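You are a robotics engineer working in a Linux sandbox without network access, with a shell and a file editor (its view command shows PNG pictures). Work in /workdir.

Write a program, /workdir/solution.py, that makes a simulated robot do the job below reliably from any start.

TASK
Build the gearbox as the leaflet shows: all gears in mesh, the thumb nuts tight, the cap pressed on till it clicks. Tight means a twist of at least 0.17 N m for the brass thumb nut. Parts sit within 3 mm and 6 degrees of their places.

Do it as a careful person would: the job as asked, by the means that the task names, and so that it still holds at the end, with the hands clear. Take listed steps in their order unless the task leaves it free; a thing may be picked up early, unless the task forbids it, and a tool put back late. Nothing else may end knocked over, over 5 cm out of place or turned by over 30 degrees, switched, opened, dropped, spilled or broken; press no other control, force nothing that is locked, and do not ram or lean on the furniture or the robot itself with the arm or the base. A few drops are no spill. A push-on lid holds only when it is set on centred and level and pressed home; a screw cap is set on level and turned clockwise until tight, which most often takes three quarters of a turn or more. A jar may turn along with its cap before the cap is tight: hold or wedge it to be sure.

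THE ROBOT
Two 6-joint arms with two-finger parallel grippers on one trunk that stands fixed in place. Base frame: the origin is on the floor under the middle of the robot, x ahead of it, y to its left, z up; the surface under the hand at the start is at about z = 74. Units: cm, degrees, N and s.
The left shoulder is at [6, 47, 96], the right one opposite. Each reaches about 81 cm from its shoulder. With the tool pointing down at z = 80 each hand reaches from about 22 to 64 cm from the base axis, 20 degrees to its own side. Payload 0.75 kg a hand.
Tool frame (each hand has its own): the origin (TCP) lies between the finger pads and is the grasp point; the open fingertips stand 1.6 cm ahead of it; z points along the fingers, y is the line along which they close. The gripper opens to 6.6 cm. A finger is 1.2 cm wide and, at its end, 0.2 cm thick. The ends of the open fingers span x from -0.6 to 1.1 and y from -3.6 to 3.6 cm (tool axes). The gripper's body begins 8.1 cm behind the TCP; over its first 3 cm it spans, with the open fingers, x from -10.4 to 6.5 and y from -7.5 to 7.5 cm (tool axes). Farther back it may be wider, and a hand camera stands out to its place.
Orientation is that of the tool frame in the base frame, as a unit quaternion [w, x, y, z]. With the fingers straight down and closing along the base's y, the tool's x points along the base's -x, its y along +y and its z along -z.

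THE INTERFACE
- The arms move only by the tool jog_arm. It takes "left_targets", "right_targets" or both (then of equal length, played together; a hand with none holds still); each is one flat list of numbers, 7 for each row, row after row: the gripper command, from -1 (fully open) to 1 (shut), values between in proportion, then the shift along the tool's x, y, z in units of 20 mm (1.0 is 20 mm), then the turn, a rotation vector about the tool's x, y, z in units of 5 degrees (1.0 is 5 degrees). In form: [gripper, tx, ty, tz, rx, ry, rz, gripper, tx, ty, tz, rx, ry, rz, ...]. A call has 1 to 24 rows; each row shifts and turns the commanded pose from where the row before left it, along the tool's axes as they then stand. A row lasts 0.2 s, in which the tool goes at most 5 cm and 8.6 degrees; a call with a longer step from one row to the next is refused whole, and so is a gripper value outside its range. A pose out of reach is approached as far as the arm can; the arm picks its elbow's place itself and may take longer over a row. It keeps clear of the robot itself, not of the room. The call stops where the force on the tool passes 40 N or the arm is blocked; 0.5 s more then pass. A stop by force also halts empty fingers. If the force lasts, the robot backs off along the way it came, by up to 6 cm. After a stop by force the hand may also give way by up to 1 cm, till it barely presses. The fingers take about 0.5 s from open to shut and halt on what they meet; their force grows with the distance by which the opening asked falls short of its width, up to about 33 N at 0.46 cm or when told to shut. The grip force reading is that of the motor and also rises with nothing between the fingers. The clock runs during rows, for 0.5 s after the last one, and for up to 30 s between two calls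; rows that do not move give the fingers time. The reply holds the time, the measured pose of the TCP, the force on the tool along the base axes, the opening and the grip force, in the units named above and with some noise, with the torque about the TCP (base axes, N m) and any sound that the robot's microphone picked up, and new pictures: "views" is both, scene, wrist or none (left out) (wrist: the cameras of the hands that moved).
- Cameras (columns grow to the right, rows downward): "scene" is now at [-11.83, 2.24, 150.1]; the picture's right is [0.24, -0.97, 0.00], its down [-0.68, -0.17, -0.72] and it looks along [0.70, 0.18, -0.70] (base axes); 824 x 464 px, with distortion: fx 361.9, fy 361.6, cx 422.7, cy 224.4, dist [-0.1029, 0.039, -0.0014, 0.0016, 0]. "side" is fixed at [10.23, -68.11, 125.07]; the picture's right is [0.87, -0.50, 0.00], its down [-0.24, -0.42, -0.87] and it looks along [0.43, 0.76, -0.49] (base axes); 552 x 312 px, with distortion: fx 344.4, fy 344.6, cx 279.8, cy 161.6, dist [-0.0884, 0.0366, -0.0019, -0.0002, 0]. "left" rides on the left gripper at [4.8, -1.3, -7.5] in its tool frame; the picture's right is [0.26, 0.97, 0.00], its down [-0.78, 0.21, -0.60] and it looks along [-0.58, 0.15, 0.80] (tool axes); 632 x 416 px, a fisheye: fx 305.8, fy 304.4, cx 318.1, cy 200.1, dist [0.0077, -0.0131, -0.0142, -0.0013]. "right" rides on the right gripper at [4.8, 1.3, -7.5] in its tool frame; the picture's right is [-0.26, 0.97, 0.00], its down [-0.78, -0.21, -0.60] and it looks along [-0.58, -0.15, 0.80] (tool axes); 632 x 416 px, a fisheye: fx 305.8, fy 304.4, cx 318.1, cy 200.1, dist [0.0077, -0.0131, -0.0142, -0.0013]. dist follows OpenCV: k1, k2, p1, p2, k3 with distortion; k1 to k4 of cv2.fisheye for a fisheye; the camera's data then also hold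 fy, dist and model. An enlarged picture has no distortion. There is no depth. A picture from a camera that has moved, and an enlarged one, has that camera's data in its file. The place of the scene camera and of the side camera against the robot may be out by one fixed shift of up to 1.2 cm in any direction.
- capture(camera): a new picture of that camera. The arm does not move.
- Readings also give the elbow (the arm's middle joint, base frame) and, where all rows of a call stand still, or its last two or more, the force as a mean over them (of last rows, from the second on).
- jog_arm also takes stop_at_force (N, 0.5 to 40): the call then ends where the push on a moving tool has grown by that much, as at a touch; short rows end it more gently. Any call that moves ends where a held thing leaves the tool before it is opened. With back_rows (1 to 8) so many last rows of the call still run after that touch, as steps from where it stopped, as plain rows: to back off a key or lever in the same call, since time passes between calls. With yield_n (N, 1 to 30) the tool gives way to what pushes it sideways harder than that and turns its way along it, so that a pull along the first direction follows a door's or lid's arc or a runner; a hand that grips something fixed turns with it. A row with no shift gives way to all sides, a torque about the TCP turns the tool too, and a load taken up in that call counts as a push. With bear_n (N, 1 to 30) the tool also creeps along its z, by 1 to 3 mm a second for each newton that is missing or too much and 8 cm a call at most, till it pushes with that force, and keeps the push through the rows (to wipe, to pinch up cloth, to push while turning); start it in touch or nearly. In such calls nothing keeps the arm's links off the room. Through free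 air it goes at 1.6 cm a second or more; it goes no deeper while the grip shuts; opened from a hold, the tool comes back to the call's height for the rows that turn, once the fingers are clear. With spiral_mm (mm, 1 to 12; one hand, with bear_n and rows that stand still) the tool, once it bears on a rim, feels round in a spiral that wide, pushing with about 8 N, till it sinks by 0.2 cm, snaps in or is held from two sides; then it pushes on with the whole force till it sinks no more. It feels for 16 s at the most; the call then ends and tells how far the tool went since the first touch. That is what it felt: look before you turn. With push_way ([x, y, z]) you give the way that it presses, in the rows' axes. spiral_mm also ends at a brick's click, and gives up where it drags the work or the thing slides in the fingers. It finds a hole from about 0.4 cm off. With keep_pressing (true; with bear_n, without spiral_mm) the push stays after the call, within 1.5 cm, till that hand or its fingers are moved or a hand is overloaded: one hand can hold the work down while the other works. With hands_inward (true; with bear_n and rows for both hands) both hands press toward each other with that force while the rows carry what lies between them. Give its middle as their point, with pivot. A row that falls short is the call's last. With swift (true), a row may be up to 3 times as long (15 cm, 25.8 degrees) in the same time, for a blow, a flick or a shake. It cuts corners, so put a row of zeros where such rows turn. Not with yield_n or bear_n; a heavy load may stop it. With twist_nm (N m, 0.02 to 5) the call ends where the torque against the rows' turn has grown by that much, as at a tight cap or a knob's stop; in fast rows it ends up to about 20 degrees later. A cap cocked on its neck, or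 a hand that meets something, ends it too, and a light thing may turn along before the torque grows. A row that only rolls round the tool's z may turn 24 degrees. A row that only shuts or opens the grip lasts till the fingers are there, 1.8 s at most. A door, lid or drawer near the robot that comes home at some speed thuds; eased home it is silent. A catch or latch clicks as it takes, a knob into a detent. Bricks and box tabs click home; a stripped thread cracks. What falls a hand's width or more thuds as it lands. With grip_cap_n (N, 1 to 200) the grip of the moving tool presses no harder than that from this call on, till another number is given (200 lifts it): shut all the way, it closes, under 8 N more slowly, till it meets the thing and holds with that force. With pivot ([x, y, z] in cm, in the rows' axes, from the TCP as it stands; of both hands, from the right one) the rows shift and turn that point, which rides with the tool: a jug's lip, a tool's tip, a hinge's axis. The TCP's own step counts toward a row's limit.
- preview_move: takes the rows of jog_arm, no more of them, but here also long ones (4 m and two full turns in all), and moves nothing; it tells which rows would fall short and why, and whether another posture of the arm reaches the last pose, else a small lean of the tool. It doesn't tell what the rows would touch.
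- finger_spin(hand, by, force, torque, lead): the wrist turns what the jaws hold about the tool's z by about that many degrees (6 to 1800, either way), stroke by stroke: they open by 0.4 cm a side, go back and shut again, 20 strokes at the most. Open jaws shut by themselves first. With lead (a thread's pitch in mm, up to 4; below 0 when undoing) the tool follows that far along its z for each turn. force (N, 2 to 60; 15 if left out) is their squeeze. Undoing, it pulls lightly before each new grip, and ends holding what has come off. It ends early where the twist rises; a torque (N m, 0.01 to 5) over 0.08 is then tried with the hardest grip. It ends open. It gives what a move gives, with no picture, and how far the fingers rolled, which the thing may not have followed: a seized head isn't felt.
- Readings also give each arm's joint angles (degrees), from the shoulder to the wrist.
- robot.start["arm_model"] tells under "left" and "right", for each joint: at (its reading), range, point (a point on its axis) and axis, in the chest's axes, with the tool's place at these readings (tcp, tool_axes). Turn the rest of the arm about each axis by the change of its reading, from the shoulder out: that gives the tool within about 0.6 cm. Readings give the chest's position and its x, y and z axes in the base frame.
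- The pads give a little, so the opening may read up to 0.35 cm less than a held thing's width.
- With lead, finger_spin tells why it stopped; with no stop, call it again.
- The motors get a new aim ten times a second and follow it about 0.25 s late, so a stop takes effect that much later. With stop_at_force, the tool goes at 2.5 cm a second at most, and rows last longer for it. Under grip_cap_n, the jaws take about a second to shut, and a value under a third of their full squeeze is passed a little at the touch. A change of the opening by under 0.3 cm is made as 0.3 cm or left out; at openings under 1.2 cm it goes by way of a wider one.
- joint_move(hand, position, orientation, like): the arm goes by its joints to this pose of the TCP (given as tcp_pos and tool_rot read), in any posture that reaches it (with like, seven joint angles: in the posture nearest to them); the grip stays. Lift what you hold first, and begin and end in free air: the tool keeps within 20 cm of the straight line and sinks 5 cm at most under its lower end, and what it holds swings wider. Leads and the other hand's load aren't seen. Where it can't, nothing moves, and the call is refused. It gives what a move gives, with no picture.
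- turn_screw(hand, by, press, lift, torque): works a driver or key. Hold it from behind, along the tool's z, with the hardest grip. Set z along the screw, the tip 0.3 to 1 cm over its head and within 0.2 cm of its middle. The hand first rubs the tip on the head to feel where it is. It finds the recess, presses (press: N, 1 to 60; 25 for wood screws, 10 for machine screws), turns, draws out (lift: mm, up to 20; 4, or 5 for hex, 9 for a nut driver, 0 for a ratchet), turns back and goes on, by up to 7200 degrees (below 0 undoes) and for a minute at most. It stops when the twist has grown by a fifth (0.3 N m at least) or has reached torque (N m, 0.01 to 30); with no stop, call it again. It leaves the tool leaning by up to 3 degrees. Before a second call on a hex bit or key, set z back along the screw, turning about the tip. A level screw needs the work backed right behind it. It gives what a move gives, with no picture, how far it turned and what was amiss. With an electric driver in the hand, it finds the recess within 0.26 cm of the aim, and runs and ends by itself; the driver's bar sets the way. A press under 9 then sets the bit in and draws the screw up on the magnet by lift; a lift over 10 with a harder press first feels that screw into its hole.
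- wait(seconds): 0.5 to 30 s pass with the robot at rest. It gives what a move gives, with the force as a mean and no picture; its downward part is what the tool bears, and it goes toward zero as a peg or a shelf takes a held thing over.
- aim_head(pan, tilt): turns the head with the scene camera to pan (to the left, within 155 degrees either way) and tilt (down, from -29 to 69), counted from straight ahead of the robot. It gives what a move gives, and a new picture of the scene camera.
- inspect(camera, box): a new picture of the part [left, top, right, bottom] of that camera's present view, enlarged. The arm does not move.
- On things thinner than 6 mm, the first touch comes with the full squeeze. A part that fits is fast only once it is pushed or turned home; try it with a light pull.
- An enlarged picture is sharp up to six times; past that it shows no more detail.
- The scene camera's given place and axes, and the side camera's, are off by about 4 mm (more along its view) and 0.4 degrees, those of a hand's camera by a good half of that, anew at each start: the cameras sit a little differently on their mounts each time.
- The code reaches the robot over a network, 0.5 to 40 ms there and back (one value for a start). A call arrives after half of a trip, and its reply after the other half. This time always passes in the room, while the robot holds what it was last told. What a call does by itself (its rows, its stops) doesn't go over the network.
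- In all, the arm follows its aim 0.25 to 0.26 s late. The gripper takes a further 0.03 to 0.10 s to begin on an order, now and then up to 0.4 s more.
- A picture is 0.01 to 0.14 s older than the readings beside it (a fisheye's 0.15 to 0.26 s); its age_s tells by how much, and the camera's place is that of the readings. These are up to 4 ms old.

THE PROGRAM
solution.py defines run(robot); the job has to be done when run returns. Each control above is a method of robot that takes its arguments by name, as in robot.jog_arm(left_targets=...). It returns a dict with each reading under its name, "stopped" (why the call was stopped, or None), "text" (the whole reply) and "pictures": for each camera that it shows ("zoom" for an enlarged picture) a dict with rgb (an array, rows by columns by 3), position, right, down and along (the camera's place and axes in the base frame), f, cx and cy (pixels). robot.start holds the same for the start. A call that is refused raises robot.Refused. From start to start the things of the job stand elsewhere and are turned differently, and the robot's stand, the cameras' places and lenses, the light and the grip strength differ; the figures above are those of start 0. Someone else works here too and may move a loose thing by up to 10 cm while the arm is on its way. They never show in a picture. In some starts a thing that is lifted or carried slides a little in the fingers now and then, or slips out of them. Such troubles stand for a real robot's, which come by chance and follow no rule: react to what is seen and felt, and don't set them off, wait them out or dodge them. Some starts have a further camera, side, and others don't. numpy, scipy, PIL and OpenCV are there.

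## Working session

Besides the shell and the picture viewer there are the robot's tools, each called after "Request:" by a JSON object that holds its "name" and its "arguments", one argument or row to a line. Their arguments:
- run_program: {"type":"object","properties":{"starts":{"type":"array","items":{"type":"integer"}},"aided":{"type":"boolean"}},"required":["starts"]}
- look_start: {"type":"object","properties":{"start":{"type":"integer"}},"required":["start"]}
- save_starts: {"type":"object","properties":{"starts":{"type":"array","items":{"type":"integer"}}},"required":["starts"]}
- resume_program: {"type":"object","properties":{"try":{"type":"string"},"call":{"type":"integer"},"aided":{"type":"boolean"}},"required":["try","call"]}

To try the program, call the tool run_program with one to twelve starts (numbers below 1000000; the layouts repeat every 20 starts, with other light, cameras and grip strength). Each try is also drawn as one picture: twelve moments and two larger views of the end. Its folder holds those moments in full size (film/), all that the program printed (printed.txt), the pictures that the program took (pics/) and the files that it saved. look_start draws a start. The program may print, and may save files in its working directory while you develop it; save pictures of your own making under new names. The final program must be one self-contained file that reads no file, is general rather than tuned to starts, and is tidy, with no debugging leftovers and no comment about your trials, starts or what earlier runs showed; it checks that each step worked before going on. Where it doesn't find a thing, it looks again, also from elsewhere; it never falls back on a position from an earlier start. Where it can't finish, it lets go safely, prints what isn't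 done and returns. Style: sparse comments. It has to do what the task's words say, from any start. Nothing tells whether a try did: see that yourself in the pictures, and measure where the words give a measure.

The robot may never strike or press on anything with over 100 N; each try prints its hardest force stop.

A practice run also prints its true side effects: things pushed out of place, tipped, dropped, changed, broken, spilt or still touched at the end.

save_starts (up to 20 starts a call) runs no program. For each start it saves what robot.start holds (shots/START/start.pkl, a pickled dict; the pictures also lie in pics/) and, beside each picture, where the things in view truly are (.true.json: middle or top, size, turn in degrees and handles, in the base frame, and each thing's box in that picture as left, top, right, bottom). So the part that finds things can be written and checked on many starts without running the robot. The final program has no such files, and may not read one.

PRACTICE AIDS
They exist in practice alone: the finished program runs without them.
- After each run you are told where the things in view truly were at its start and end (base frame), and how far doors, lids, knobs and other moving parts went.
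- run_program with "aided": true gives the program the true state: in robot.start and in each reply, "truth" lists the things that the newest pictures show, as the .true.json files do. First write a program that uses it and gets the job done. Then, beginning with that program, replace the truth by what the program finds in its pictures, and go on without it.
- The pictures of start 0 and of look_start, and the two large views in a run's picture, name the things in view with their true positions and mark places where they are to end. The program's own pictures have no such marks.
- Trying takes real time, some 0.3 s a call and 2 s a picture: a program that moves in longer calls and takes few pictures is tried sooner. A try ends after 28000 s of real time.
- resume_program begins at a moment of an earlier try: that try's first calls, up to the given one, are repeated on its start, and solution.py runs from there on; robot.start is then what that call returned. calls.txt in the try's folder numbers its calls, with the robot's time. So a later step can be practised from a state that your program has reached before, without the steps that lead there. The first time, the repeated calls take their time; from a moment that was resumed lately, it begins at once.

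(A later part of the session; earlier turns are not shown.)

```bash
cd /workdir && cat src/c_view.py src/d_arm.py
```

```text
def best_of(fits):
    return max(fits, key=lambda fit: fit.support, default=Fit(np.eye(4), 0.0, np.zeros((6, 6))))


def camera_pose(picture):
    axes = np.column_stack([picture['right'], picture['down'], picture['along']])
    return pose(picture['position'], Rotation.from_matrix(axes).as_matrix())


def enlarge(robot, camera, lens, middle, half):
    """An enlarged picture `half` to either side of `middle`, both given in the plane 1 cm before the camera."""
    size = np.array(lens['rgb'].shape[1::-1])
    ends = np.array([[middle[0] + k * half, middle[1], 1] for k in (-1, 1)])
    K = np.array([[lens['f'], 0, lens['cx']], [0, lens.get('fy', lens['f']), lens['cy']], [0, 0, 1.0]])
    if lens.get('model') == 'fisheye':
        uv = cv2.fisheye.distortPoints(ends[None, :, :2].copy(), K, np.array(lens['dist'], float))[0]
    else:
        uv = cv2.projectPoints(ends, np.zeros(3), np.zeros(3), K, np.array(lens.get('dist', np.zeros(5)), float))[0][:, 0]
    extent = np.array([np.clip(abs(uv[1, 0] - uv[0, 0]) / 2, 25, size[0] / 2), 6])
    centre = np.clip(uv.mean(0), extent, size - extent)
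    return robot.inspect(camera=camera, box=np.r_[centre - extent, centre + extent].astype(int).tolist())['pictures']['zoom']


def panorama(robot, pan, tilt):
    """The whole work area in one large picture, pieced together from enlargements of the head camera."""
    lens = robot.aim_head(pan=pan, tilt=tilt)['pictures']['scene']
    f, size = 1700.0, np.array([2100, 800])
    total, weight = np.zeros((*size[::-1], 3), np.float32), np.zeros((*size[::-1], 1), np.float32)
    for middle in [(x, y) for x in (0, -0.4, 0.4) for y in (-0.113, 0.113)]:
        tile = enlarge(robot, 'scene', lens, middle, 0.225)
        k = f / tile['f']
        M = np.array([[k, 0, size[0] / 2 - k * tile['cx']], [0, k, size[1] / 2 - k * tile['cy']]])
        share = np.minimum.outer(*[np.minimum(np.arange(n), np.arange(n)[::-1]) for n in tile['rgb'].shape[:2]])
        image = cv2.warpAffine(np.float32(tile['rgb']), M, size, flags=cv2.INTER_CUBIC, borderMode=cv2.BORDER_REPLICATE)
        share = cv2.warpAffine(np.float32(share), M, size)[..., None]
        total, weight = total + image * share, weight + share
    rgb = np.uint8((total / np.maximum(weight, 1e-3)).clip(0, 255))
    return View(rgb, f, size / 2, camera_pose(tile))


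class View:
    """An enlarged (pinhole) picture and the pose of its camera."""

    def __init__(self, rgb, f, centre, T):
        self.rgb, self.f, self.centre, self.T = rgb, f, np.array(centre, float), T
        self.size = np.array(self.rgb.shape[1::-1])
        self.image = cv2.GaussianBlur(np.float32(self.rgb / 255.0) ** 0.75 * 255, (0, 0), 0.8)
        self.masked = np.zeros(self.rgb.shape[:2], np.uint8)

    def crop(self, point, radius):
        uv, half = self.project(point), radius * self.f / norm(point - self.T[:3, 3]) + 20
        lo = np.clip(uv - half, 0, self.size - 16).astype(int)
        hi = np.clip(uv + half, lo + 16, self.size).astype(int)
        return View(self.rgb[lo[1]:hi[1], lo[0]:hi[0]], self.f, self.centre - lo, self.T)

    def project(self, P):
        Q = apply(inv(self.T), P)
        return self.centre + self.f * Q[..., :2] / np.maximum(Q[..., 2:], 0.5)

    def on_level(self, uv, z):
        ray = self.T[:3, :3] @ np.r_[(np.asarray(uv) - self.centre) / self.f, 1]
        return self.T[:3, 3] + ray * (z - self.T[2, 3]) / ray[2]

    def cover(self, solids, T, margin):
        """Leaves out what lies behind these solids."""
        for solid in solids:
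            outline = cv2.convexHull(np.int32(self.project(apply(T, solid.corners)).clip(-9000, 9000)))
            cv2.fillPoly(self.masked, [outline], 1)
            cv2.polylines(self.masked, [outline], True, 1, int(2 * margin * self.f / 10) + 1)

    def shows(self, uv, margin=4):
        ok = ((uv > margin) & (uv < self.size - 1 - margin)).all(1)
        cell = np.rint(uv[ok]).astype(int)
        ok[ok] = self.masked[cell[:, 1], cell[:, 0]] == 0
        return ok

    def visible(self, parts, T, others=()):
        """Edge points and tangents, in the frame T, of `parts` (shape, pose in T) that the camera sees."""
        eye = apply(inv(T), self.T[:3, 3])
        found = []
        for shape, S in parts:
            P, D = shape.edges(apply(inv(S), eye))
            found.append(np.c_[apply(S, P), D @ S[:3, :3].T])
        found = np.vstack(found)
        found = found[self.shows(self.project(apply(T, found[:, :3])))]
        for shape, S in list(parts) + [(shape, inv(T) @ W) for shape, W in others]:
            found = found[~shape.hides(apply(inv(S), found[:, :3]), apply(inv(S), eye))]
        return found[:, :3], found[:, 3:]

    def normals(self, P, D, T):
        uv = self.project(apply(T, P))
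        d = self.project(apply(T, P + 0.01 * D)) - uv
        return uv, d[:, ::-1] * [1, -1] / (np.hypot(*d.T)[:, None] + 1e-9)

    def profiles(self, uv, normal, reach):
        """Colour contrast across each edge point, from -reach to reach pixels."""
        line = uv[:, None] + np.arange(-reach - 1, reach + 2)[None, :, None] * normal[:, None]
        along = (normal[:, ::-1] * [1, -1])[:, None]
        colour = sum(cv2.remap(self.image, np.float32(line + k * along), None, cv2.INTER_LINEAR,
                               borderMode=cv2.BORDER_REPLICATE) for k in (-1.5, 0, 1.5)) / 3
        return np.linalg.norm(colour[:, 2:] - colour[:, :-2], axis=2) / 2

    def nearest_edges(self, uv, normal, reach):
        g = self.profiles(uv, normal, reach + 1)
        left, mid, right = g[:, :-2], g[:, 1:-1], g[:, 2:]
        place = np.arange(-reach, reach + 1) + ((left - right) / np.minimum(2 * (left - 2 * mid + right), -1e-6)).clip(-1, 1)
        strength = (mid >= left) * (mid > right) * mid ** 2 / (mid ** 2 + 6 ** 2)
        best = np.argmax(strength * np.exp(-(place / reach) ** 2 * 1.5), 1)
        rows = np.arange(len(uv))
        return place[rows, best], strength[rows, best]

    def edge_maps(self, blur):
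        """For eight directions, how near each pixel is to a sharp edge facing that way."""
        gx, gy = cv2.Sobel(self.image, -1, 1, 0) / 8, cv2.Sobel(self.image, -1, 0, 1) / 8
        xx, xy, yy = (gx * gx).sum(2), (gx * gy).sum(2), (gy * gy).sum(2)
        power, angle = xx + yy, np.arctan2(2 * xy, xx - yy)
        strength = power / (power + 7 ** 2) * (self.masked == 0)
        maps = []
        for k in range(8):
            m = np.float32(strength * np.maximum(np.cos(angle - k * np.pi / 4), 0) ** 2)
            m = cv2.dilate(m, np.ones((blur, blur), np.uint8))
            maps.append(cv2.GaussianBlur(m, (0, 0), blur / 2) - 0.5 * cv2.blur(m, (6 * blur + 1, 6 * blur + 1)))
        return np.array(maps)

    def search(self, parts, guesses, reach, others=(), level=False, keep=3):
        """The best poses found by sliding each guess up to `reach` cm across the picture."""
        scale = self.f / norm(guesses[0][:3, 3] - self.T[:3, 3])
        stride = int(np.clip(round(reach * scale / 18), 2, 4))
        maps = self.edge_maps(stride + 1 | 1)
        span = int(reach * scale / stride + 1)
        pad = span * stride + 2
        maps = np.pad(maps, ((0, 0), (pad, pad), (pad, pad)))
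        ranked = []
        for T in guesses:
            P, D = self.visible(parts, T, others)
            if len(P) < 12:
                continue
            uv, normal = self.normals(P, D, T)
            facing = np.rint(np.arctan2(normal[:, 1], normal[:, 0]) / np.pi * 8).astype(int) % 8
            score = np.zeros((2 * span + 1, 2 * span + 1), np.float32)
            for k, (u, v) in zip(facing, np.rint(uv).astype(int) + 2):
                score += maps[k, v:v + 2 * span * stride + 1:stride, u:u + 2 * span * stride + 1:stride]
            score /= len(P) + 10
            middle = apply(T, P.mean(0))
            for _ in range(2):
                v, u = np.unravel_index(score.argmax(), score.shape)
                shift = (np.array([u, v]) - span) * stride
                if level:
                    move = pose(self.on_level(self.project(middle) + shift, middle[2]) - middle)
                else:
                    move = self.T @ nudge(np.degrees([0, 0, 0, -shift[1], shift[0], 0]) / self.f) @ inv(self.T)
                ranked.append((score[v, u], move @ T))
                score[max(v - 2, 0):v + 3, max(u - 2, 0):u + 3] = -1
        return [T for _, T in sorted(ranked, key=lambda item: -item[0])[:keep]]

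    def refine(self, parts, T, sigma, others=(), prior=None, reaches=(9, 6, 4, 3, 2)):
        """Fits the edges to the picture, held to `prior` by `sigma`. The support is the share of edges found."""
        prior = T if prior is None else prior
        stiffness = np.diag(1 / np.asarray(sigma, float) ** 2)
        for i, reach in enumerate(reaches):
            if i % 2 == 0:
                P, D = self.visible(parts, T, others)
            if len(P) < 12:
                return Fit(T, 0.0, np.zeros((6, 6)))
            uv, normal = self.normals(P, D, T)
            miss, strength = self.nearest_edges(uv, normal, reach)
            J = np.column_stack([((self.project(apply(T @ nudge(e), P)) - uv) * normal).sum(1) * 1e3
                                 for e in np.eye(6) * 1e-3])
            away, step = offset(inv(prior) @ T), np.zeros(6)
            for _ in range(4):
                w = strength / (1 + ((miss - J @ step) / (0.25 * reach)) ** 2) ** 2 * 40 / max(len(P), 120)
                step = np.linalg.solve(J.T @ (J * w[:, None]) + stiffness, J.T @ (w * miss) - stiffness @ away)
            T = T @ nudge(step)
        return Fit(T, np.sum(strength * np.exp(-(miss - J @ step) ** 2 / 1.5)) / (len(P) + 5), J.T @ (J * w[:, None]))

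    def locate(self, parts, guesses, reach, sigma, others=(), level=False, keep=3):
        return best_of(self.refine(parts, T, sigma, others) for T in self.search(parts, guesses, reach, others, level, keep))



class Setback(Exception):
    """A step went wrong and has to be tried afresh."""


def tool_down(yaw, lean=0.0):
    """The tool's axes with the camera looking along `yaw` and the fingers leaning that way."""
    return rot(Z * yaw) @ rot(-Y * lean) @ np.diag([-1.0, 1, -1])


def between(A, B, share):
    return pose(A[:3, 3] + share * (B[:3, 3] - A[:3, 3]), A[:3, :3] @ rot(share * rotvec(inv(A) @ B)))


class Chain:
    """The kinematics of one arm's six moving joints."""
    JOINTS = [0, 1, 3, 4, 5, 6]

    def __init__(self, model, chest):
        self.zero = np.array(model['at'])[self.JOINTS]
        self.range = np.array(model['range'])[self.JOINTS]
        self.points = np.array(model['point'])[self.JOINTS] + chest
        self.axes = np.array([a / np.linalg.norm(a) for a in np.array(model['axis'])[self.JOINTS]])
        self.tool = pose(np.array(model['tcp']) + chest, Rotation.from_matrix(np.array(model['tool_axes']).T).as_matrix())
        self.shoulder = self.points[1]
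        self.length = norm(self.points[2] - self.points[1]) + norm(self.points[4] - self.points[2])
        self.hand = norm(self.tool[:3, 3] - self.points[4])
        self.hand_of_roll = np.sign(self.axes[5] @ self.tool[:3, 2])

    def forward(self, q):
        """The tool's pose, its Jacobian and the places of the joints."""
        R, t, axes, points = np.eye(3), np.zeros(3), [], []
        for axis, point, angle in zip(self.axes, self.points, q - self.zero):
            axes.append(R @ axis)
            points.append(R @ point + t)
            R = R @ rot(axis * angle)
            t = points[-1] - R @ point
        T, axes, points = pose(t, R) @ self.tool, np.array(axes), np.array(points)
        return T, np.vstack([np.radians(np.cross(axes, T[:3, 3] - points)).T, axes.T]), points

    def inverse(self, goal, q):
        for _ in range(40):
            T, J, _ = self.forward(q)
            step = np.linalg.solve(J.T @ J + 1e-5 * np.eye(6), J.T @ difference(goal, T))
            q = q + step * min(1, 15 / (np.abs(step).max() + 1e-9))
            if np.abs(step).max() < 1e-3:
                break
        return q

    def stretch(self, T):
        """How far the wrist is from the shoulder with the tool at T."""
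        return norm(T[:3, 3] - self.hand * T[:3, 2] - self.shoulder)

    def wrist(self, T):
        """Roughly how far the wrist is swivelled, bent and rolled with the tool at T."""
        d = T[:3, 3] - self.hand * T[:3, 2] - self.shoulder
        side = heading(bearing_of(d) + 90)
        forearm = rot(side * np.degrees(np.arccos(min(norm(d) / self.length, 1)))) @ d / norm(d)
        hinge = np.cross(forearm, T[:3, 2])
        hinge /= norm(hinge) + 1e-9
        return np.degrees(np.arccos([hinge @ side, forearm @ T[:3, 2], hinge @ T[:3, 1]]))


class Arm:
    """One arm, steered in joint space against the slack that friction gives each joint."""
    STIFFNESS = np.array([3.75, 3.75, 5.4, 1.5, 1.5, 0.25])
    DRIFT = 0.04

    def __init__(self, robot, side):
        self.robot, self.side = robot, side
        self.chain = Chain(robot.start['arm_model'][side], np.array(robot.start['chest position']))
        self.error = np.zeros(15)
        self.slack = np.array([[-0.15, -1.5, -0.3, -0.25, -0.35, -0.25], [0.15, 0.4, 0.45, 0.25, 0.15, 0.25]])
        self.grip, self.held, self.partner, self.clicks = -1.0, None, None, 0
        self.read(robot.start)
        self.lens = robot.start['pictures'][side]
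        self.mount = inv(self.told) @ camera_pose(self.lens)
        self.command = self.q.copy()
        self.sent = self.chain.forward(self.q)[0]

    def read(self, reply):
        self.reply = reply
        self.clicks += any(sound in reply.get('text', '') for sound in ('click', 'snap'))
        self.gap = reply[self.side + '_finger_gap']
        w, x, y, z = reply[self.side + '_tool_rot']
        self.told = pose(reply[self.side + '_tcp_pos'], Rotation.from_quat([x, y, z, w]).as_matrix())
        q = np.array(reply[self.side + '_joint angles'])[Chain.JOINTS]
        T, J, _ = self.chain.forward(q)
        weight = np.repeat([100, 20], 3)
        self.q = q + np.linalg.lstsq(np.vstack([J * weight[:, None], 25 * np.eye(6)]),
                                     np.r_[difference(self.told, T) * weight, np.zeros(6)], rcond=None)[0]

    @property
    def tool(self):
        return pose(self.error[12:]) @ self.chain.forward(self.q + self.error[:6])[0]

    def camera(self, q, error):
        return pose(error[12:]) @ self.chain.forward(q + error[:6])[0] @ nudge(error[6:12]) @ self.mount

    def look(self, point, radius):
        """An enlarged picture of everything within `radius` of `point`."""
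        self.send([self.command])
        T = self.camera(self.q, self.error)
        p = apply(inv(T), point)
        picture = enlarge(self.robot, self.side, self.lens, p / p[2], radius * norm(p) / p[2] ** 2)
        view = View(picture['rgb'], picture['f'], (picture['cx'], picture['cy']), T)
        view.cover(hand_solids(round(self.gap, 1))[:4], self.tool, 0.12)
        return view

    def azimuth(self, p):
        return bearing_of(p - self.chain.shoulder)

    def distance(self, p):
        return np.linalg.norm(p[..., :2] - self.chain.shoulder[:2], axis=-1)

    def slope(self, p):
        """The way that the shoulder alone raises the point p, for each cm of height."""
        return Z + heading(self.azimuth(p)) * (self.chain.shoulder[2] - p[2]) / self.distance(p)

    def stretch(self, T):
        return self.chain.stretch(pose(-self.error[12:]) @ T)

    def open(self, gap):
        self.grip = float(np.clip(1 - gap / 3.3, -1, 1))
        self.send([self.command])

    def shut(self):
        self.grip = 1.0
        self.send([self.command] * 2)

    def joints_for(self, T, near):
        return self.chain.inverse(pose(-self.error[12:]) @ T, near + self.error[:6]) - self.error[:6]

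    def jog(self, rows, **stops):
        """Plays rows. A stop makes the measured pose the commanded one, for both arms."""
        reply = self.robot.jog_arm(views='none', **{self.side + '_targets': np.ravel(rows).tolist()}, **stops)
        self.read(reply)
        if reply['stopped'] or 'out of reach' in reply['text']:
            for arm in [self, self.partner][:2 if reply['stopped'] else 1]:
                arm.read(reply)
                arm.command, arm.sent = arm.q.copy(), arm.told
            raise Setback(reply['stopped'] or 'the arm fell short')

    def send(self, commands):
        rows = []
        for q in commands:
            goal, start = self.chain.forward(q)[0], self.sent
            d = offset(inv(start) @ goal)
            count = int(max(norm(d[:3]) / 4.9, norm(d[3:]) / 8.5)) + 1
            for k in range(count):
                T = between(start, goal, (k + 1) / count)
                rows.append(np.r_[self.grip, offset(inv(self.sent) @ T) / np.repeat([2, 5], 3)])
                self.sent = T
        self.command = np.array(commands[-1])
        for k in range(0, len(rows), 24):
            self.jog(rows[k:k + 24])

    def follow(self, path, gain=0.4):
        """Runs through joint targets, leading each joint by its slack, and learns that slack."""
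        command, last, run, commands = self.command, self.q, np.zeros(6), []
        for q in path:
            step = np.where(np.abs(q - last) > 0.08, q - last, 0)
            run = np.where(step * run < 0, 0, run) + step
            command = np.where(step != 0, q + np.where(step > 0, self.slack[1], self.slack[0]), command)
            last = last + step
            commands.append(command)
        self.send(commands)
        for side, sign in enumerate((-1, 1)):
            self.slack[side] += (run * sign > 0.2) * gain * (command - self.q - self.slack[side])

    def move(self, *goals, pace=3.5):
        path, q, start = [], self.q, self.tool
        for goal in goals:
            d = offset(inv(start) @ goal)
            count = int(max(norm(d[:3]) / pace, norm(d[3:]) / 7.5)) + 1
            for k in range(count):
                q = self.joints_for(between(start, goal, (k + 1) / count), q)
                path.append(q)
            start = goal
        self.follow(path)

    def shift(self, d, rows=1):
        goal = pose(d) @ self.sent
        self.send([self.chain.inverse(between(self.sent, goal, (k + 1) / rows), self.command) for k in range(rows)])

    def jump(self, T):
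        q = self.joints_for(T, self.q)
        T = self.chain.forward(q)[0]
        x, y, z, w = Rotation.from_matrix(T[:3, :3]).as_quat()
        self.read(self.robot.joint_move(hand=self.side, position=T[:3, 3].tolist(), orientation=[w, x, y, z],
                                        like=np.insert(q, 2, 0).tolist()))
        self.command, self.sent = q, T

    def give(self):
        """How far the tool yields upward to each newton."""
        return np.degrees(self.chain.forward(self.q)[1][2] ** 2 / self.STIFFNESS).sum() / 100

    def miss(self, point, target):
        """How far beside `target` the shoulder joint alone would lower `point` of the tool, and its height over it."""
        T, J, _ = self.chain.forward(self.q + self.error[:6])
        way = J[:3, 1] + np.cross(np.radians(J[3:, 1]), T[:3, :3] @ point)
        d = target - apply(self.tool, point)
        return d - way * d[2] / way[2], -d[2]

    def line_up(self, goal, point, tolerance, height=1.1):
        """Brings `point` of the tool to rest over the place that it has with the tool at `goal`."""
        target = apply(goal, point) - self.DRIFT * heading(self.azimuth(apply(goal, point)))
        slope = self.slope(target)
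        hover = pose(height * slope) @ goal
        for _ in range(4):
            if self.miss(point, target)[1] < height + 0.8:
                self.move(pose(1.5 * Z) @ hover, pace=1.5)
            self.move(hover, pace=min(1.5, 15 * self.give()))
            for count in range(16):
                miss, over = self.miss(point, target)
                log('   line', miss[:2] * 10, round(over * 10, 1))  #dbg
                if over < 0.06:
                    break
                if over > height + 0.6:
                    self.shift(miss - (over - height) * slope)
                elif norm(miss) < tolerance + 0.006 * count:
                    return
                else:
                    self.shift(miss * min(1, 0.5 + 0.04 / norm(miss)))
            height += 0.2
        raise Setback('the hand does not come to rest in line')

    def over(self, goal, point):
        return (apply(self.tool, point) - apply(goal, point))[2]

    def beside(self, goal, point):
        return norm((apply(self.tool, point) - apply(goal, point))[:2])

    def dip(self, goal, point, spare, beyond):
        """Lowers `point` to within `spare` of its height at `goal` by the shoulder alone, which keeps it in line."""
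        middle, play = self.slack.mean(0), 0.2 * np.ptp(self.slack, axis=0)
        command = self.q + np.clip(self.command - self.q, middle - play, middle + play)
        command[1], drop = self.command[1], -self.chain.forward(self.q)[1][2, 1]
        for _ in range(5):
            over = self.over(goal, point)
            if over < spare:
                break
            most = self.q[1] + self.slack[1, 1] + (over + beyond) / drop + 1.0
            step = min(max(over + beyond, 0.3) / drop, max(most - command[1], 0.1))
            rows = max(int(step * drop / self.give() / 9), 1)
            self.send([command + np.eye(6)[1] * step * (k + 1) / rows for k in range(rows)])
            command[1] += step
        log(' dip', (apply(self.tool, point) - apply(goal, point)) * 10)  #dbg
        return self.over(goal, point)

    def push(self, goal, point, force):
        """Shifts `point` toward its place at `goal`, with each joint wound up for a plumb push of `force` on top."""
        q = self.joints_for(pose(apply(goal, point) - apply(self.tool, point)) @ self.tool, self.q)
        share = np.clip((q - self.q) / 0.4, -1, 1)
        share[1] = 1
        torque = np.degrees(self.chain.forward(q)[1][2]) / 100 * force
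        command = q + self.slack.mean(0) + np.ptp(self.slack, axis=0) / 2 * share - torque / self.STIFFNESS
        self.send(np.linspace(self.command, command, 3)[1:])

    def lower(self, goal, point, force, stride=0.6, stray=1.0):
        """Goes straight down to `goal` or to a click, pushing up to `force` on what resists. Gives how far short it ends."""
        push, step, short, clicks = 0.0, stride, self.over(goal, point), self.clicks
        for _ in range(24):
            if short < 0.08 or self.beside(goal, point) > stray or self.clicks > clicks:
                break
            self.push(pose(max(short - step, -0.1) * Z) @ goal, point, push)
            before, short = short, self.over(goal, point)
            log('   lower', push, (apply(self.tool, point) - apply(goal, point)) * 10, self.reply[self.side + '_contact_force'])  #dbg
            step = stride if before - short > min(0.25, stride / 2) else 0.1
            if before - short < 0.1:
                if push >= force or self.reply[self.side + '_contact_force'][2] > 34:
                    break
                push = min(push + 3, force)
        return short

    def relax(self):
        self.send(np.linspace(self.command, self.q + self.slack.mean(0), 3)[1:])

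    def rise(self, height):
        self.move(pose(1.2 * Z) @ self.tool, pose(height * Z) @ self.tool, pace=1.5)

    def roll_rows(self, angle, step=23.9):
        """Rows that turn the last joint alone to `angle`, clockwise as seen along the fingers."""
        turn = angle - self.command[5] * self.chain.hand_of_roll
        count = int(abs(turn) / step) + 1
        self.sent = self.sent @ pose(yaw=turn)
        self.command = np.r_[self.command[:5], angle * self.chain.hand_of_roll]
        return [[self.grip, 0, 0, 0, 0, 0, turn / count / 5]] * count

    def regrip(self, angle, gap):
        """Opens, rolls to `angle` and shuts."""
        self.grip, still = 1 - gap / 3.3, [0] * 6
        self.jog([[self.grip] + still] + self.roll_rows(angle) + [[self.grip] + still, [1.0] + still])
        self.grip = 1.0

    def creep(self, turn):
        """Rolls on a little and gives the torque."""
        self.jog(self.roll_rows(self.command[5] * self.chain.hand_of_roll + turn))
        return self.reply[self.side + '_wrist_torque'][2]
```

```bash
cd /workdir && cat src/e_table.py src/f_rig.py dbg.py body.py
```

```text
def opened(mask, rows, columns):
    return cv2.morphologyEx(np.uint8(mask), cv2.MORPH_OPEN, np.ones((rows, columns), np.uint8))


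class Chart:
    """A picture of the table redrawn as seen from straight above."""
    CELL, CORNER, SIZE = 0.25, np.array([18.0, -60.0]), (230, 480)
    # hue and its tolerance, least and most saturation, least and most brightness against the table
    TINTS = dict(base=(0, 180, 0, 0.2, 0.3, 0.92), ring=(222, 22, 0.25, 1, 0.3, 9), cover=(0, 180, 0, 0.18, 1.0, 9),
                 sun=(44, 14, 0.62, 1, 0.3, 9), planet=(19, 12, 0.4, 1, 0.3, 9), crank=(0, 14, 0.25, 1, 0.5, 9),
                 bearing=(0, 16, 0.27, 1, 0.55, 9), cap=(130, 40, 0.2, 1, 0.3, 9), nut=(39, 16, 0.66, 1, 0.3, 9))

    def __init__(self, view, table):
        self.view, self.table = view, table
        self.cells = np.moveaxis(np.indices(self.SIZE), 0, -1) * self.CELL + self.CORNER
        self.smooth = cv2.GaussianBlur(view.rgb, (0, 0), 1.0)
        self.wood = np.median(self.colours(0)[60:160, 160:360].reshape(-1, 3), 0)
        self.leaflet = self.behind_leaflets()
        bare = self.tinted(0, 38, 13, 0.11, 0.62, 0.5, 1.25) | self.tinted(0, 0, 180, 0, 0.2, 0.93, 1.25)
        labels = cv2.connectedComponents(opened(bare & ~self.leaflet, 5, 5), connectivity=4)[1]
        self.bare = labels == np.bincount(labels[60:160, 160:360].ravel(), minlength=2)[1:].argmax() + 1

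    def colours(self, height):
        uv = self.view.project(np.dstack([self.cells, np.full(self.SIZE, self.table + height)]))
        return cv2.remap(self.smooth, np.float32(uv), None, cv2.INTER_LINEAR)

    def tinted(self, height, hue, tolerance, pale, vivid, dark, bright):
        balanced = np.float32(self.colours(height) / self.wood * (1, 0.89, 0.71))
        h, s, v = cv2.split(cv2.cvtColor(balanced, cv2.COLOR_RGB2HSV))
        return (np.abs(wrap(h - hue)) <= tolerance) & (s >= pale) & (s <= vivid) & (v > dark) & (v < bright)

    def behind_leaflets(self):
        """The cells beyond the long thin shadows at the leaflets' feet."""
        dark = np.uint8(self.tinted(0, 0, 180, 0, 1, 0.01, 0.45) & (self.cells[..., 0] > 48))
        lines = cv2.HoughLinesP(dark - opened(dark, 8, 8), 1, np.pi / 360, 60, minLineLength=72, maxLineGap=5)
        feet = np.zeros(self.SIZE, np.uint8)
        for u0, v0, u1, v1 in [] if lines is None else lines.reshape(-1, 4):
            if abs(v1 - v0) < 0.2 * abs(u1 - u0):
                more = np.array([u1 - u0, v1 - v0]) / np.hypot(u1 - u0, v1 - v0) * 30
                cv2.line(feet, np.int32((u0, v0) - more).tolist(), np.int32((u1, v1) + more).tolist(), 1)
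        return np.maximum.accumulate(feet) > 0

    def at(self, grid, points):
        cell = np.rint((points - self.CORNER) / self.CELL).astype(int).clip(0, np.array(self.SIZE) - 1)
        return grid[cell[..., 0], cell[..., 1]]

    def raster(self, outlines, margin):
        mask = np.zeros(self.SIZE, np.uint8)
        for outline in filter(len, outlines):
            hull = cv2.convexHull(np.int32((np.asarray(outline)[:, :2] - self.CORNER)[:, ::-1] / self.CELL))
            cv2.fillPoly(mask, [hull], 1)
            cv2.polylines(mask, [hull], True, 1, int(2 * margin / self.CELL) + 1)
        return mask > 0

    def clutter(self, known, area):
        """Points on the highest things that would fit the patches which no `known` points explain."""
        eye = self.view.T[:3, 3]
        shadows = [np.vstack([P, eye + (P - eye) * (self.table - eye[2]) / (P[:, 2:] - eye[2])]) for P in known]
        patch = opened(~self.bare & ~self.leaflet & ~self.raster(shadows, 1.3) & area, 7, 7)
        points, standing = [np.zeros((0, 3))], patch > 0
        for height in np.arange(1, 16, 2.0):
            k = (eye[2] - self.table) / (eye[2] - self.table - height)
            cell = np.float32((eye[:2] + (self.cells - eye[:2]) * k - self.CORNER) / self.CELL)
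            standing &= cv2.remap(patch, cell[..., 1], cell[..., 0], cv2.INTER_NEAREST) > 0
            cells = self.cells[::4, ::4][standing[::4, ::4]]
            points.append(np.c_[cells, np.full(len(cells), self.table + height + 0.5)])
        feet = self.cells[:, ::6][np.diff(self.leaflet[:, ::6], axis=0, prepend=False)]
        points += [np.c_[feet + (0.35 * height, 0), np.full(len(feet), self.table + height)] for height in range(1, 30, 2)]
        return np.vstack(points)

    def candidates(self, kind, foot, taken):
        """Middles of the patches that have the part's colour and size, the likeliest first."""
        shape = SHAPES[kind]
        mask = np.float32(self.tinted(foot + min(shape.height, 1.2), *self.TINTS[kind]))
        n = int((1.3 * shape.radius + 1) / self.CELL)
        r = np.hypot(*np.indices((2 * n + 1, 2 * n + 1)) - n) / n
        score = cv2.GaussianBlur(cv2.filter2D(mask, -1, (1 - 2 * r ** 2) * (r < 1) / n ** 2), (0, 0), 1.5)
        peaks = (score == cv2.dilate(score, np.ones((n | 1, n | 1), np.uint8))) & (score > 0.02)
        rim = (r > 0.75) & (r < 1)
        peaks &= (cv2.filter2D(np.float32(self.bare), -1, rim / rim.sum()) > (0.08 if foot else 0.4)) & ~self.leaflet
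        for centre, radius in taken:
            peaks &= np.linalg.norm(self.cells - centre[:2], axis=2) > radius
        ranked = sorted(zip(self.cells[peaks], score[peaks]), key=lambda peak: -peak[1])
        return [(np.r_[p, self.table + foot], s) for p, s in ranked]

    def find(self, kind, count, foot=0.0, taken=()):
        """Poses of up to `count` upright parts of one kind, outside the circles `taken`."""
        shape, period, fits, found = SHAPES[kind], PERIODS[kind], [], []
        for p, tint in self.candidates(kind, foot, taken)[:2 * count + 5]:
            guesses = [pose(p, yaw=a) @ pose(-shape.middle) for a in np.arange(0, max(period, 1), min(6, period / 4) or 1)]
            view = self.view.crop(p + Z * shape.height / 2, shape.radius + shape.height / 2 + 2.5)
            sigma = [1, 1, 1 if kind == 'base' else 0.01, 0.3, 0.3, 5 if period else 0.01]
            fit = view.locate(alone(kind), guesses, 2.2 if shape.radius > 2 else 1.2, sigma, level=True)
            fits.append((fit.support + 0.3 * min(tint, 0.5), fit.T))
        for quality, T in sorted(fits, key=lambda fit: -fit[0]):
            if quality > 0.55 and all(norm(T[:3, 3] - other[:3, 3]) > 1.5 for other in found):
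                found.append(T)
        return found[:count]


class Rig:
    """A Kalman filter over both arms' joint and camera errors and the pose of the gearbox base."""
    SPREAD = np.array([1.2, 0.5, 0.5, 3.3, 2.2, 3.5, 0.2, 0.2, 0.2, 0.3, 0.3, 0.3, 0.5, 0.4, 0.15])

    def __init__(self, arms, base):
        self.arms = arms
        self.state = np.r_[np.zeros(30), base[:3, 3], yaw_of(base)]
        self.covariance = np.diag(np.r_[self.SPREAD, self.SPREAD, 1, 1, 1, 1] ** 2)
        self.random = np.random.default_rng(0)

    def errors(self, arm, state):
        return state[15 * self.arms.index(arm):][:15]

    @property
    def base(self):
        return pose(self.state[30:33], yaw=self.state[33])

    def loosen(self, shift, turn):
        self.covariance[30:, 30:] += np.diag([shift, shift, 0, turn]) ** 2

    def update(self, predict, measured, information):
        noise = np.linalg.inv(information + 1e-3 * np.eye(6)) + np.diag(np.repeat([0.02, 0.06], 3) ** 2)
        x, back = self.state, inv(measured)
        for _ in range(4):
            miss = offset(back @ predict(x))
            H = np.column_stack([(offset(back @ predict(x + e)) - miss) * 100 for e in np.eye(34) / 100])
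            gain = self.covariance @ H.T @ np.linalg.inv(H @ self.covariance @ H.T + noise)
            x = self.state - gain @ (miss + H @ (self.state - x))
        self.state, self.covariance = x, self.covariance - gain @ H @ self.covariance
        self.covariance = (self.covariance + self.covariance.T) / 2
        for arm in self.arms:
            arm.error = self.errors(arm, x)

    def see_base(self, arm, view, parts, others=()):
        """Finds the base with `parts` on it in a hand camera's picture and learns from it."""
        def predict(x):
            return inv(arm.camera(arm.q, self.errors(arm, x))) @ pose(x[30:33], yaw=x[33])

        expected = view.T @ predict(self.state)
        guesses = [view.T @ predict(x) for x in self.random.multivariate_normal(self.state, self.covariance, 200)]
        shift, turn = np.std([offset(inv(expected) @ T) for T in guesses], 0).reshape(2, 3).max(1)
        guesses = [expected] + guesses[:int(6 * turn ** 2)]
        sigma = np.repeat([0.3 + shift, 1 + turn], 3)
        reaches = (14, 12, 9, 9, 6, 4, 3, 2) if turn > 1 else (9, 6, 4, 3, 2)
        fits = [view.refine(parts, T, sigma, others, reaches=reaches)
                for T in view.search(parts, guesses, min(0.6 + 2 * shift, 4), others, keep=8 if turn > 1 else 2)]
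        fit = best_of(fits)
        if 0.15 < fit.support < 0.5:
            turned = [fit.T @ pose(yaw=a) for a in range(-30, 31, 3)]
            other = best_of(view.refine(parts, T, sigma, others) for T in turned)
            fit = other if other.support > fit.support + 0.06 else fit
        if fit.support < 0.33:
            return None
        self.update(predict, inv(view.T) @ fit.T, fit.information)
        self.fit = fit  #dbg
        view.T = arm.camera(arm.q, arm.error)
        return fit.support

    def see_fingers(self, arm, view):
        parts = [(finger, np.eye(4)) for finger in fingers(arm.gap)]
        view.masked[:] = 0
        fit = view.locate(parts, [arm.tool], 0.8, np.repeat([0.3, 0.5], 3))
        self.fit = fit  #dbg
        if fit.support > 0.4:
            self.update(lambda x: inv(nudge(self.errors(arm, x)[6:12]) @ arm.mount), inv(view.T) @ fit.T, fit.information)
        return fit.support

import pickle, os, time
np.set_printoptions(suppress=True,linewidth=200,precision=2)
DBG=dict(n=0,calls=0,t=0,truth=None)
def log(*a):
    with open('log.txt','a') as f: print('%d %.0f'%(DBG['calls'],DBG['t']),*[round(float(x),2) if isinstance(x,(float,np.floating)) else x for x in a],file=f)
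def snap(name,v,parts,T,others=()):
    DBG['n']+=1; im=v.rgb[:,:,::-1].copy()
    P,D=v.visible(parts,T,others)
    if len(P):
        uv,n=v.normals(P,D,T); m,st=v.nearest_edges(uv,n,2)
        for (u,w),a,b in zip(uv,m,st): cv2.circle(im,(int(u*16),int(w*16)),16,(0,255,0) if abs(a)<1 and b>.4 else (255,0,255),-1,cv2.LINE_AA,4)
    os.makedirs('s',exist_ok=True); f='s/%04d_%s'%(DBG['calls'],name); cv2.imwrite(f+'.jpg',im)
    pickle.dump((dict(rgb=cv2.imencode('.png',v.rgb)[1],f=v.f,centre=v.centre,T=v.T,masked=np.packbits(v.masked>0)),T),open(f+'.pk','wb'))
class Spy:
    def __init__(s,r): s.r=r; s.start=r.start; s.Refused=r.Refused
    def __getattr__(s,k):
        if k.startswith('__') or k=='r': raise AttributeError(k)
        def call(**kw):
            out=getattr(s.r,k)(**kw); DBG['calls']+=1; DBG['t']=out.get('t',DBG['t'])
            if out.get('truth'): DBG['truth']=out['truth']
            if out.get('stopped'): log('  STOPPED',k,out['stopped'])
            if 'out of reach' in out.get('text',''): log('  SHORT',[l for l in out['text'].split('\n') if 'out of reach' in l])
            if k in('finger_spin',): log('  TEXT',[l for l in out['text'].split('\n') if not l.startswith(('left_','right_','chest','head','t:','stops so'))])
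            else:
                odd=[l for l in out.get('text','').split('\n') if not l.startswith(('left','right','chest','head','t:','stopped','stops so')) and l.strip()]
                if odd and k not in('inspect','aim_head','preview_move'): log('  TEXT',odd)
            return out
        return call
def truth(*names):
    for t in DBG['truth'] or []:
        if any(n in t['name'].split() for n in names) and (33<t['centre'][0]<48 and abs(t['centre'][1])<20 or 'base' in names): log('  TRUE',t['name'],t['centre'],t['yaw'],'tilt',t['tilt'],t['foot_top_z'])
def checkpoint(job,name):
    r=job.robot; job.robot=None; ch=job.__dict__.pop('chart',None)
    for a in job.arms: a.robot=None
    def plain(o): return (type(o).__name__,o.__dict__)
    state=dict(job={k:v for k,v in job.__dict__.items() if k not in('arms','rig','busy','loose','fitted','load','pending','errand','shunned')},
        arms=[{k:v for k,v in a.__dict__.items() if k not in('chain','partner')} for a in job.arms],chains=[a.chain.__dict__ for a in job.arms],
        rig=(job.rig.state,job.rig.covariance),busy=job.busy and job.arms.index(job.busy),
        loose=[(p.kind,p.T) for p in job.loose],fitted=[(p.kind,p.T) for p in job.fitted],calls=DBG['calls'],
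        chart=ch and (ch.view.rgb,ch.view.f,ch.view.centre,ch.view.T,ch.table))
    with suppress(Exception): pickle.dump(state,open('cp_%04d_%s.pkl'%(DBG['calls'],name),'wb'))
    job.robot=r; job.chart=ch
    for a in job.arms: a.robot=r
def restore(cls,robot,f):
    st=pickle.load(open(f,'rb')); job=cls.__new__(cls); job.__dict__.update(st['job']); job.robot=robot; job.arms=[]; job.load=job.pending=job.errand=None; job.shunned=[]
    for d,c in zip(st['arms'],st['chains']):
        a=Arm.__new__(Arm); a.__dict__.update(d); a.robot=robot; a.chain=Chain.__new__(Chain); a.chain.__dict__.update(c); job.arms.append(a); a.clicks=0; a.chain.hand_of_roll=-1.0
    job.arms[0].partner,job.arms[1].partner=job.arms[::-1]; job.seat=None
    job.rig=Rig(job.arms,np.eye(4)); job.rig.state,job.rig.covariance=st['rig']; job.busy=None if st['busy'] is None else job.arms[st['busy']]
    job.loose=[Part(*p) for p in st['loose']]; job.fitted=[Part(*p) for p in st['fitted']]; DBG['calls']=st['calls']
    if st['chart']: job.chart=Chart(View(*st['chart'][:4]),st['chart'][4])
    return job
_run=run
def final(robot):
    robot.aim_head(pan=0,tilt=55)
    for t in DBG['truth'] or []: log('  END',t['name'],t['centre'],t['yaw'],'tilt',t['tilt'],t['foot_top_z'])
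def run(robot):
    robot=Spy(robot)
    if robot.start['t']<1:
        try: _run(robot)
        except Exception:
            import traceback; log('CRASH',traceback.format_exc()); print('CRASH',traceback.format_exc()[-200:])
        return final(robot)
```

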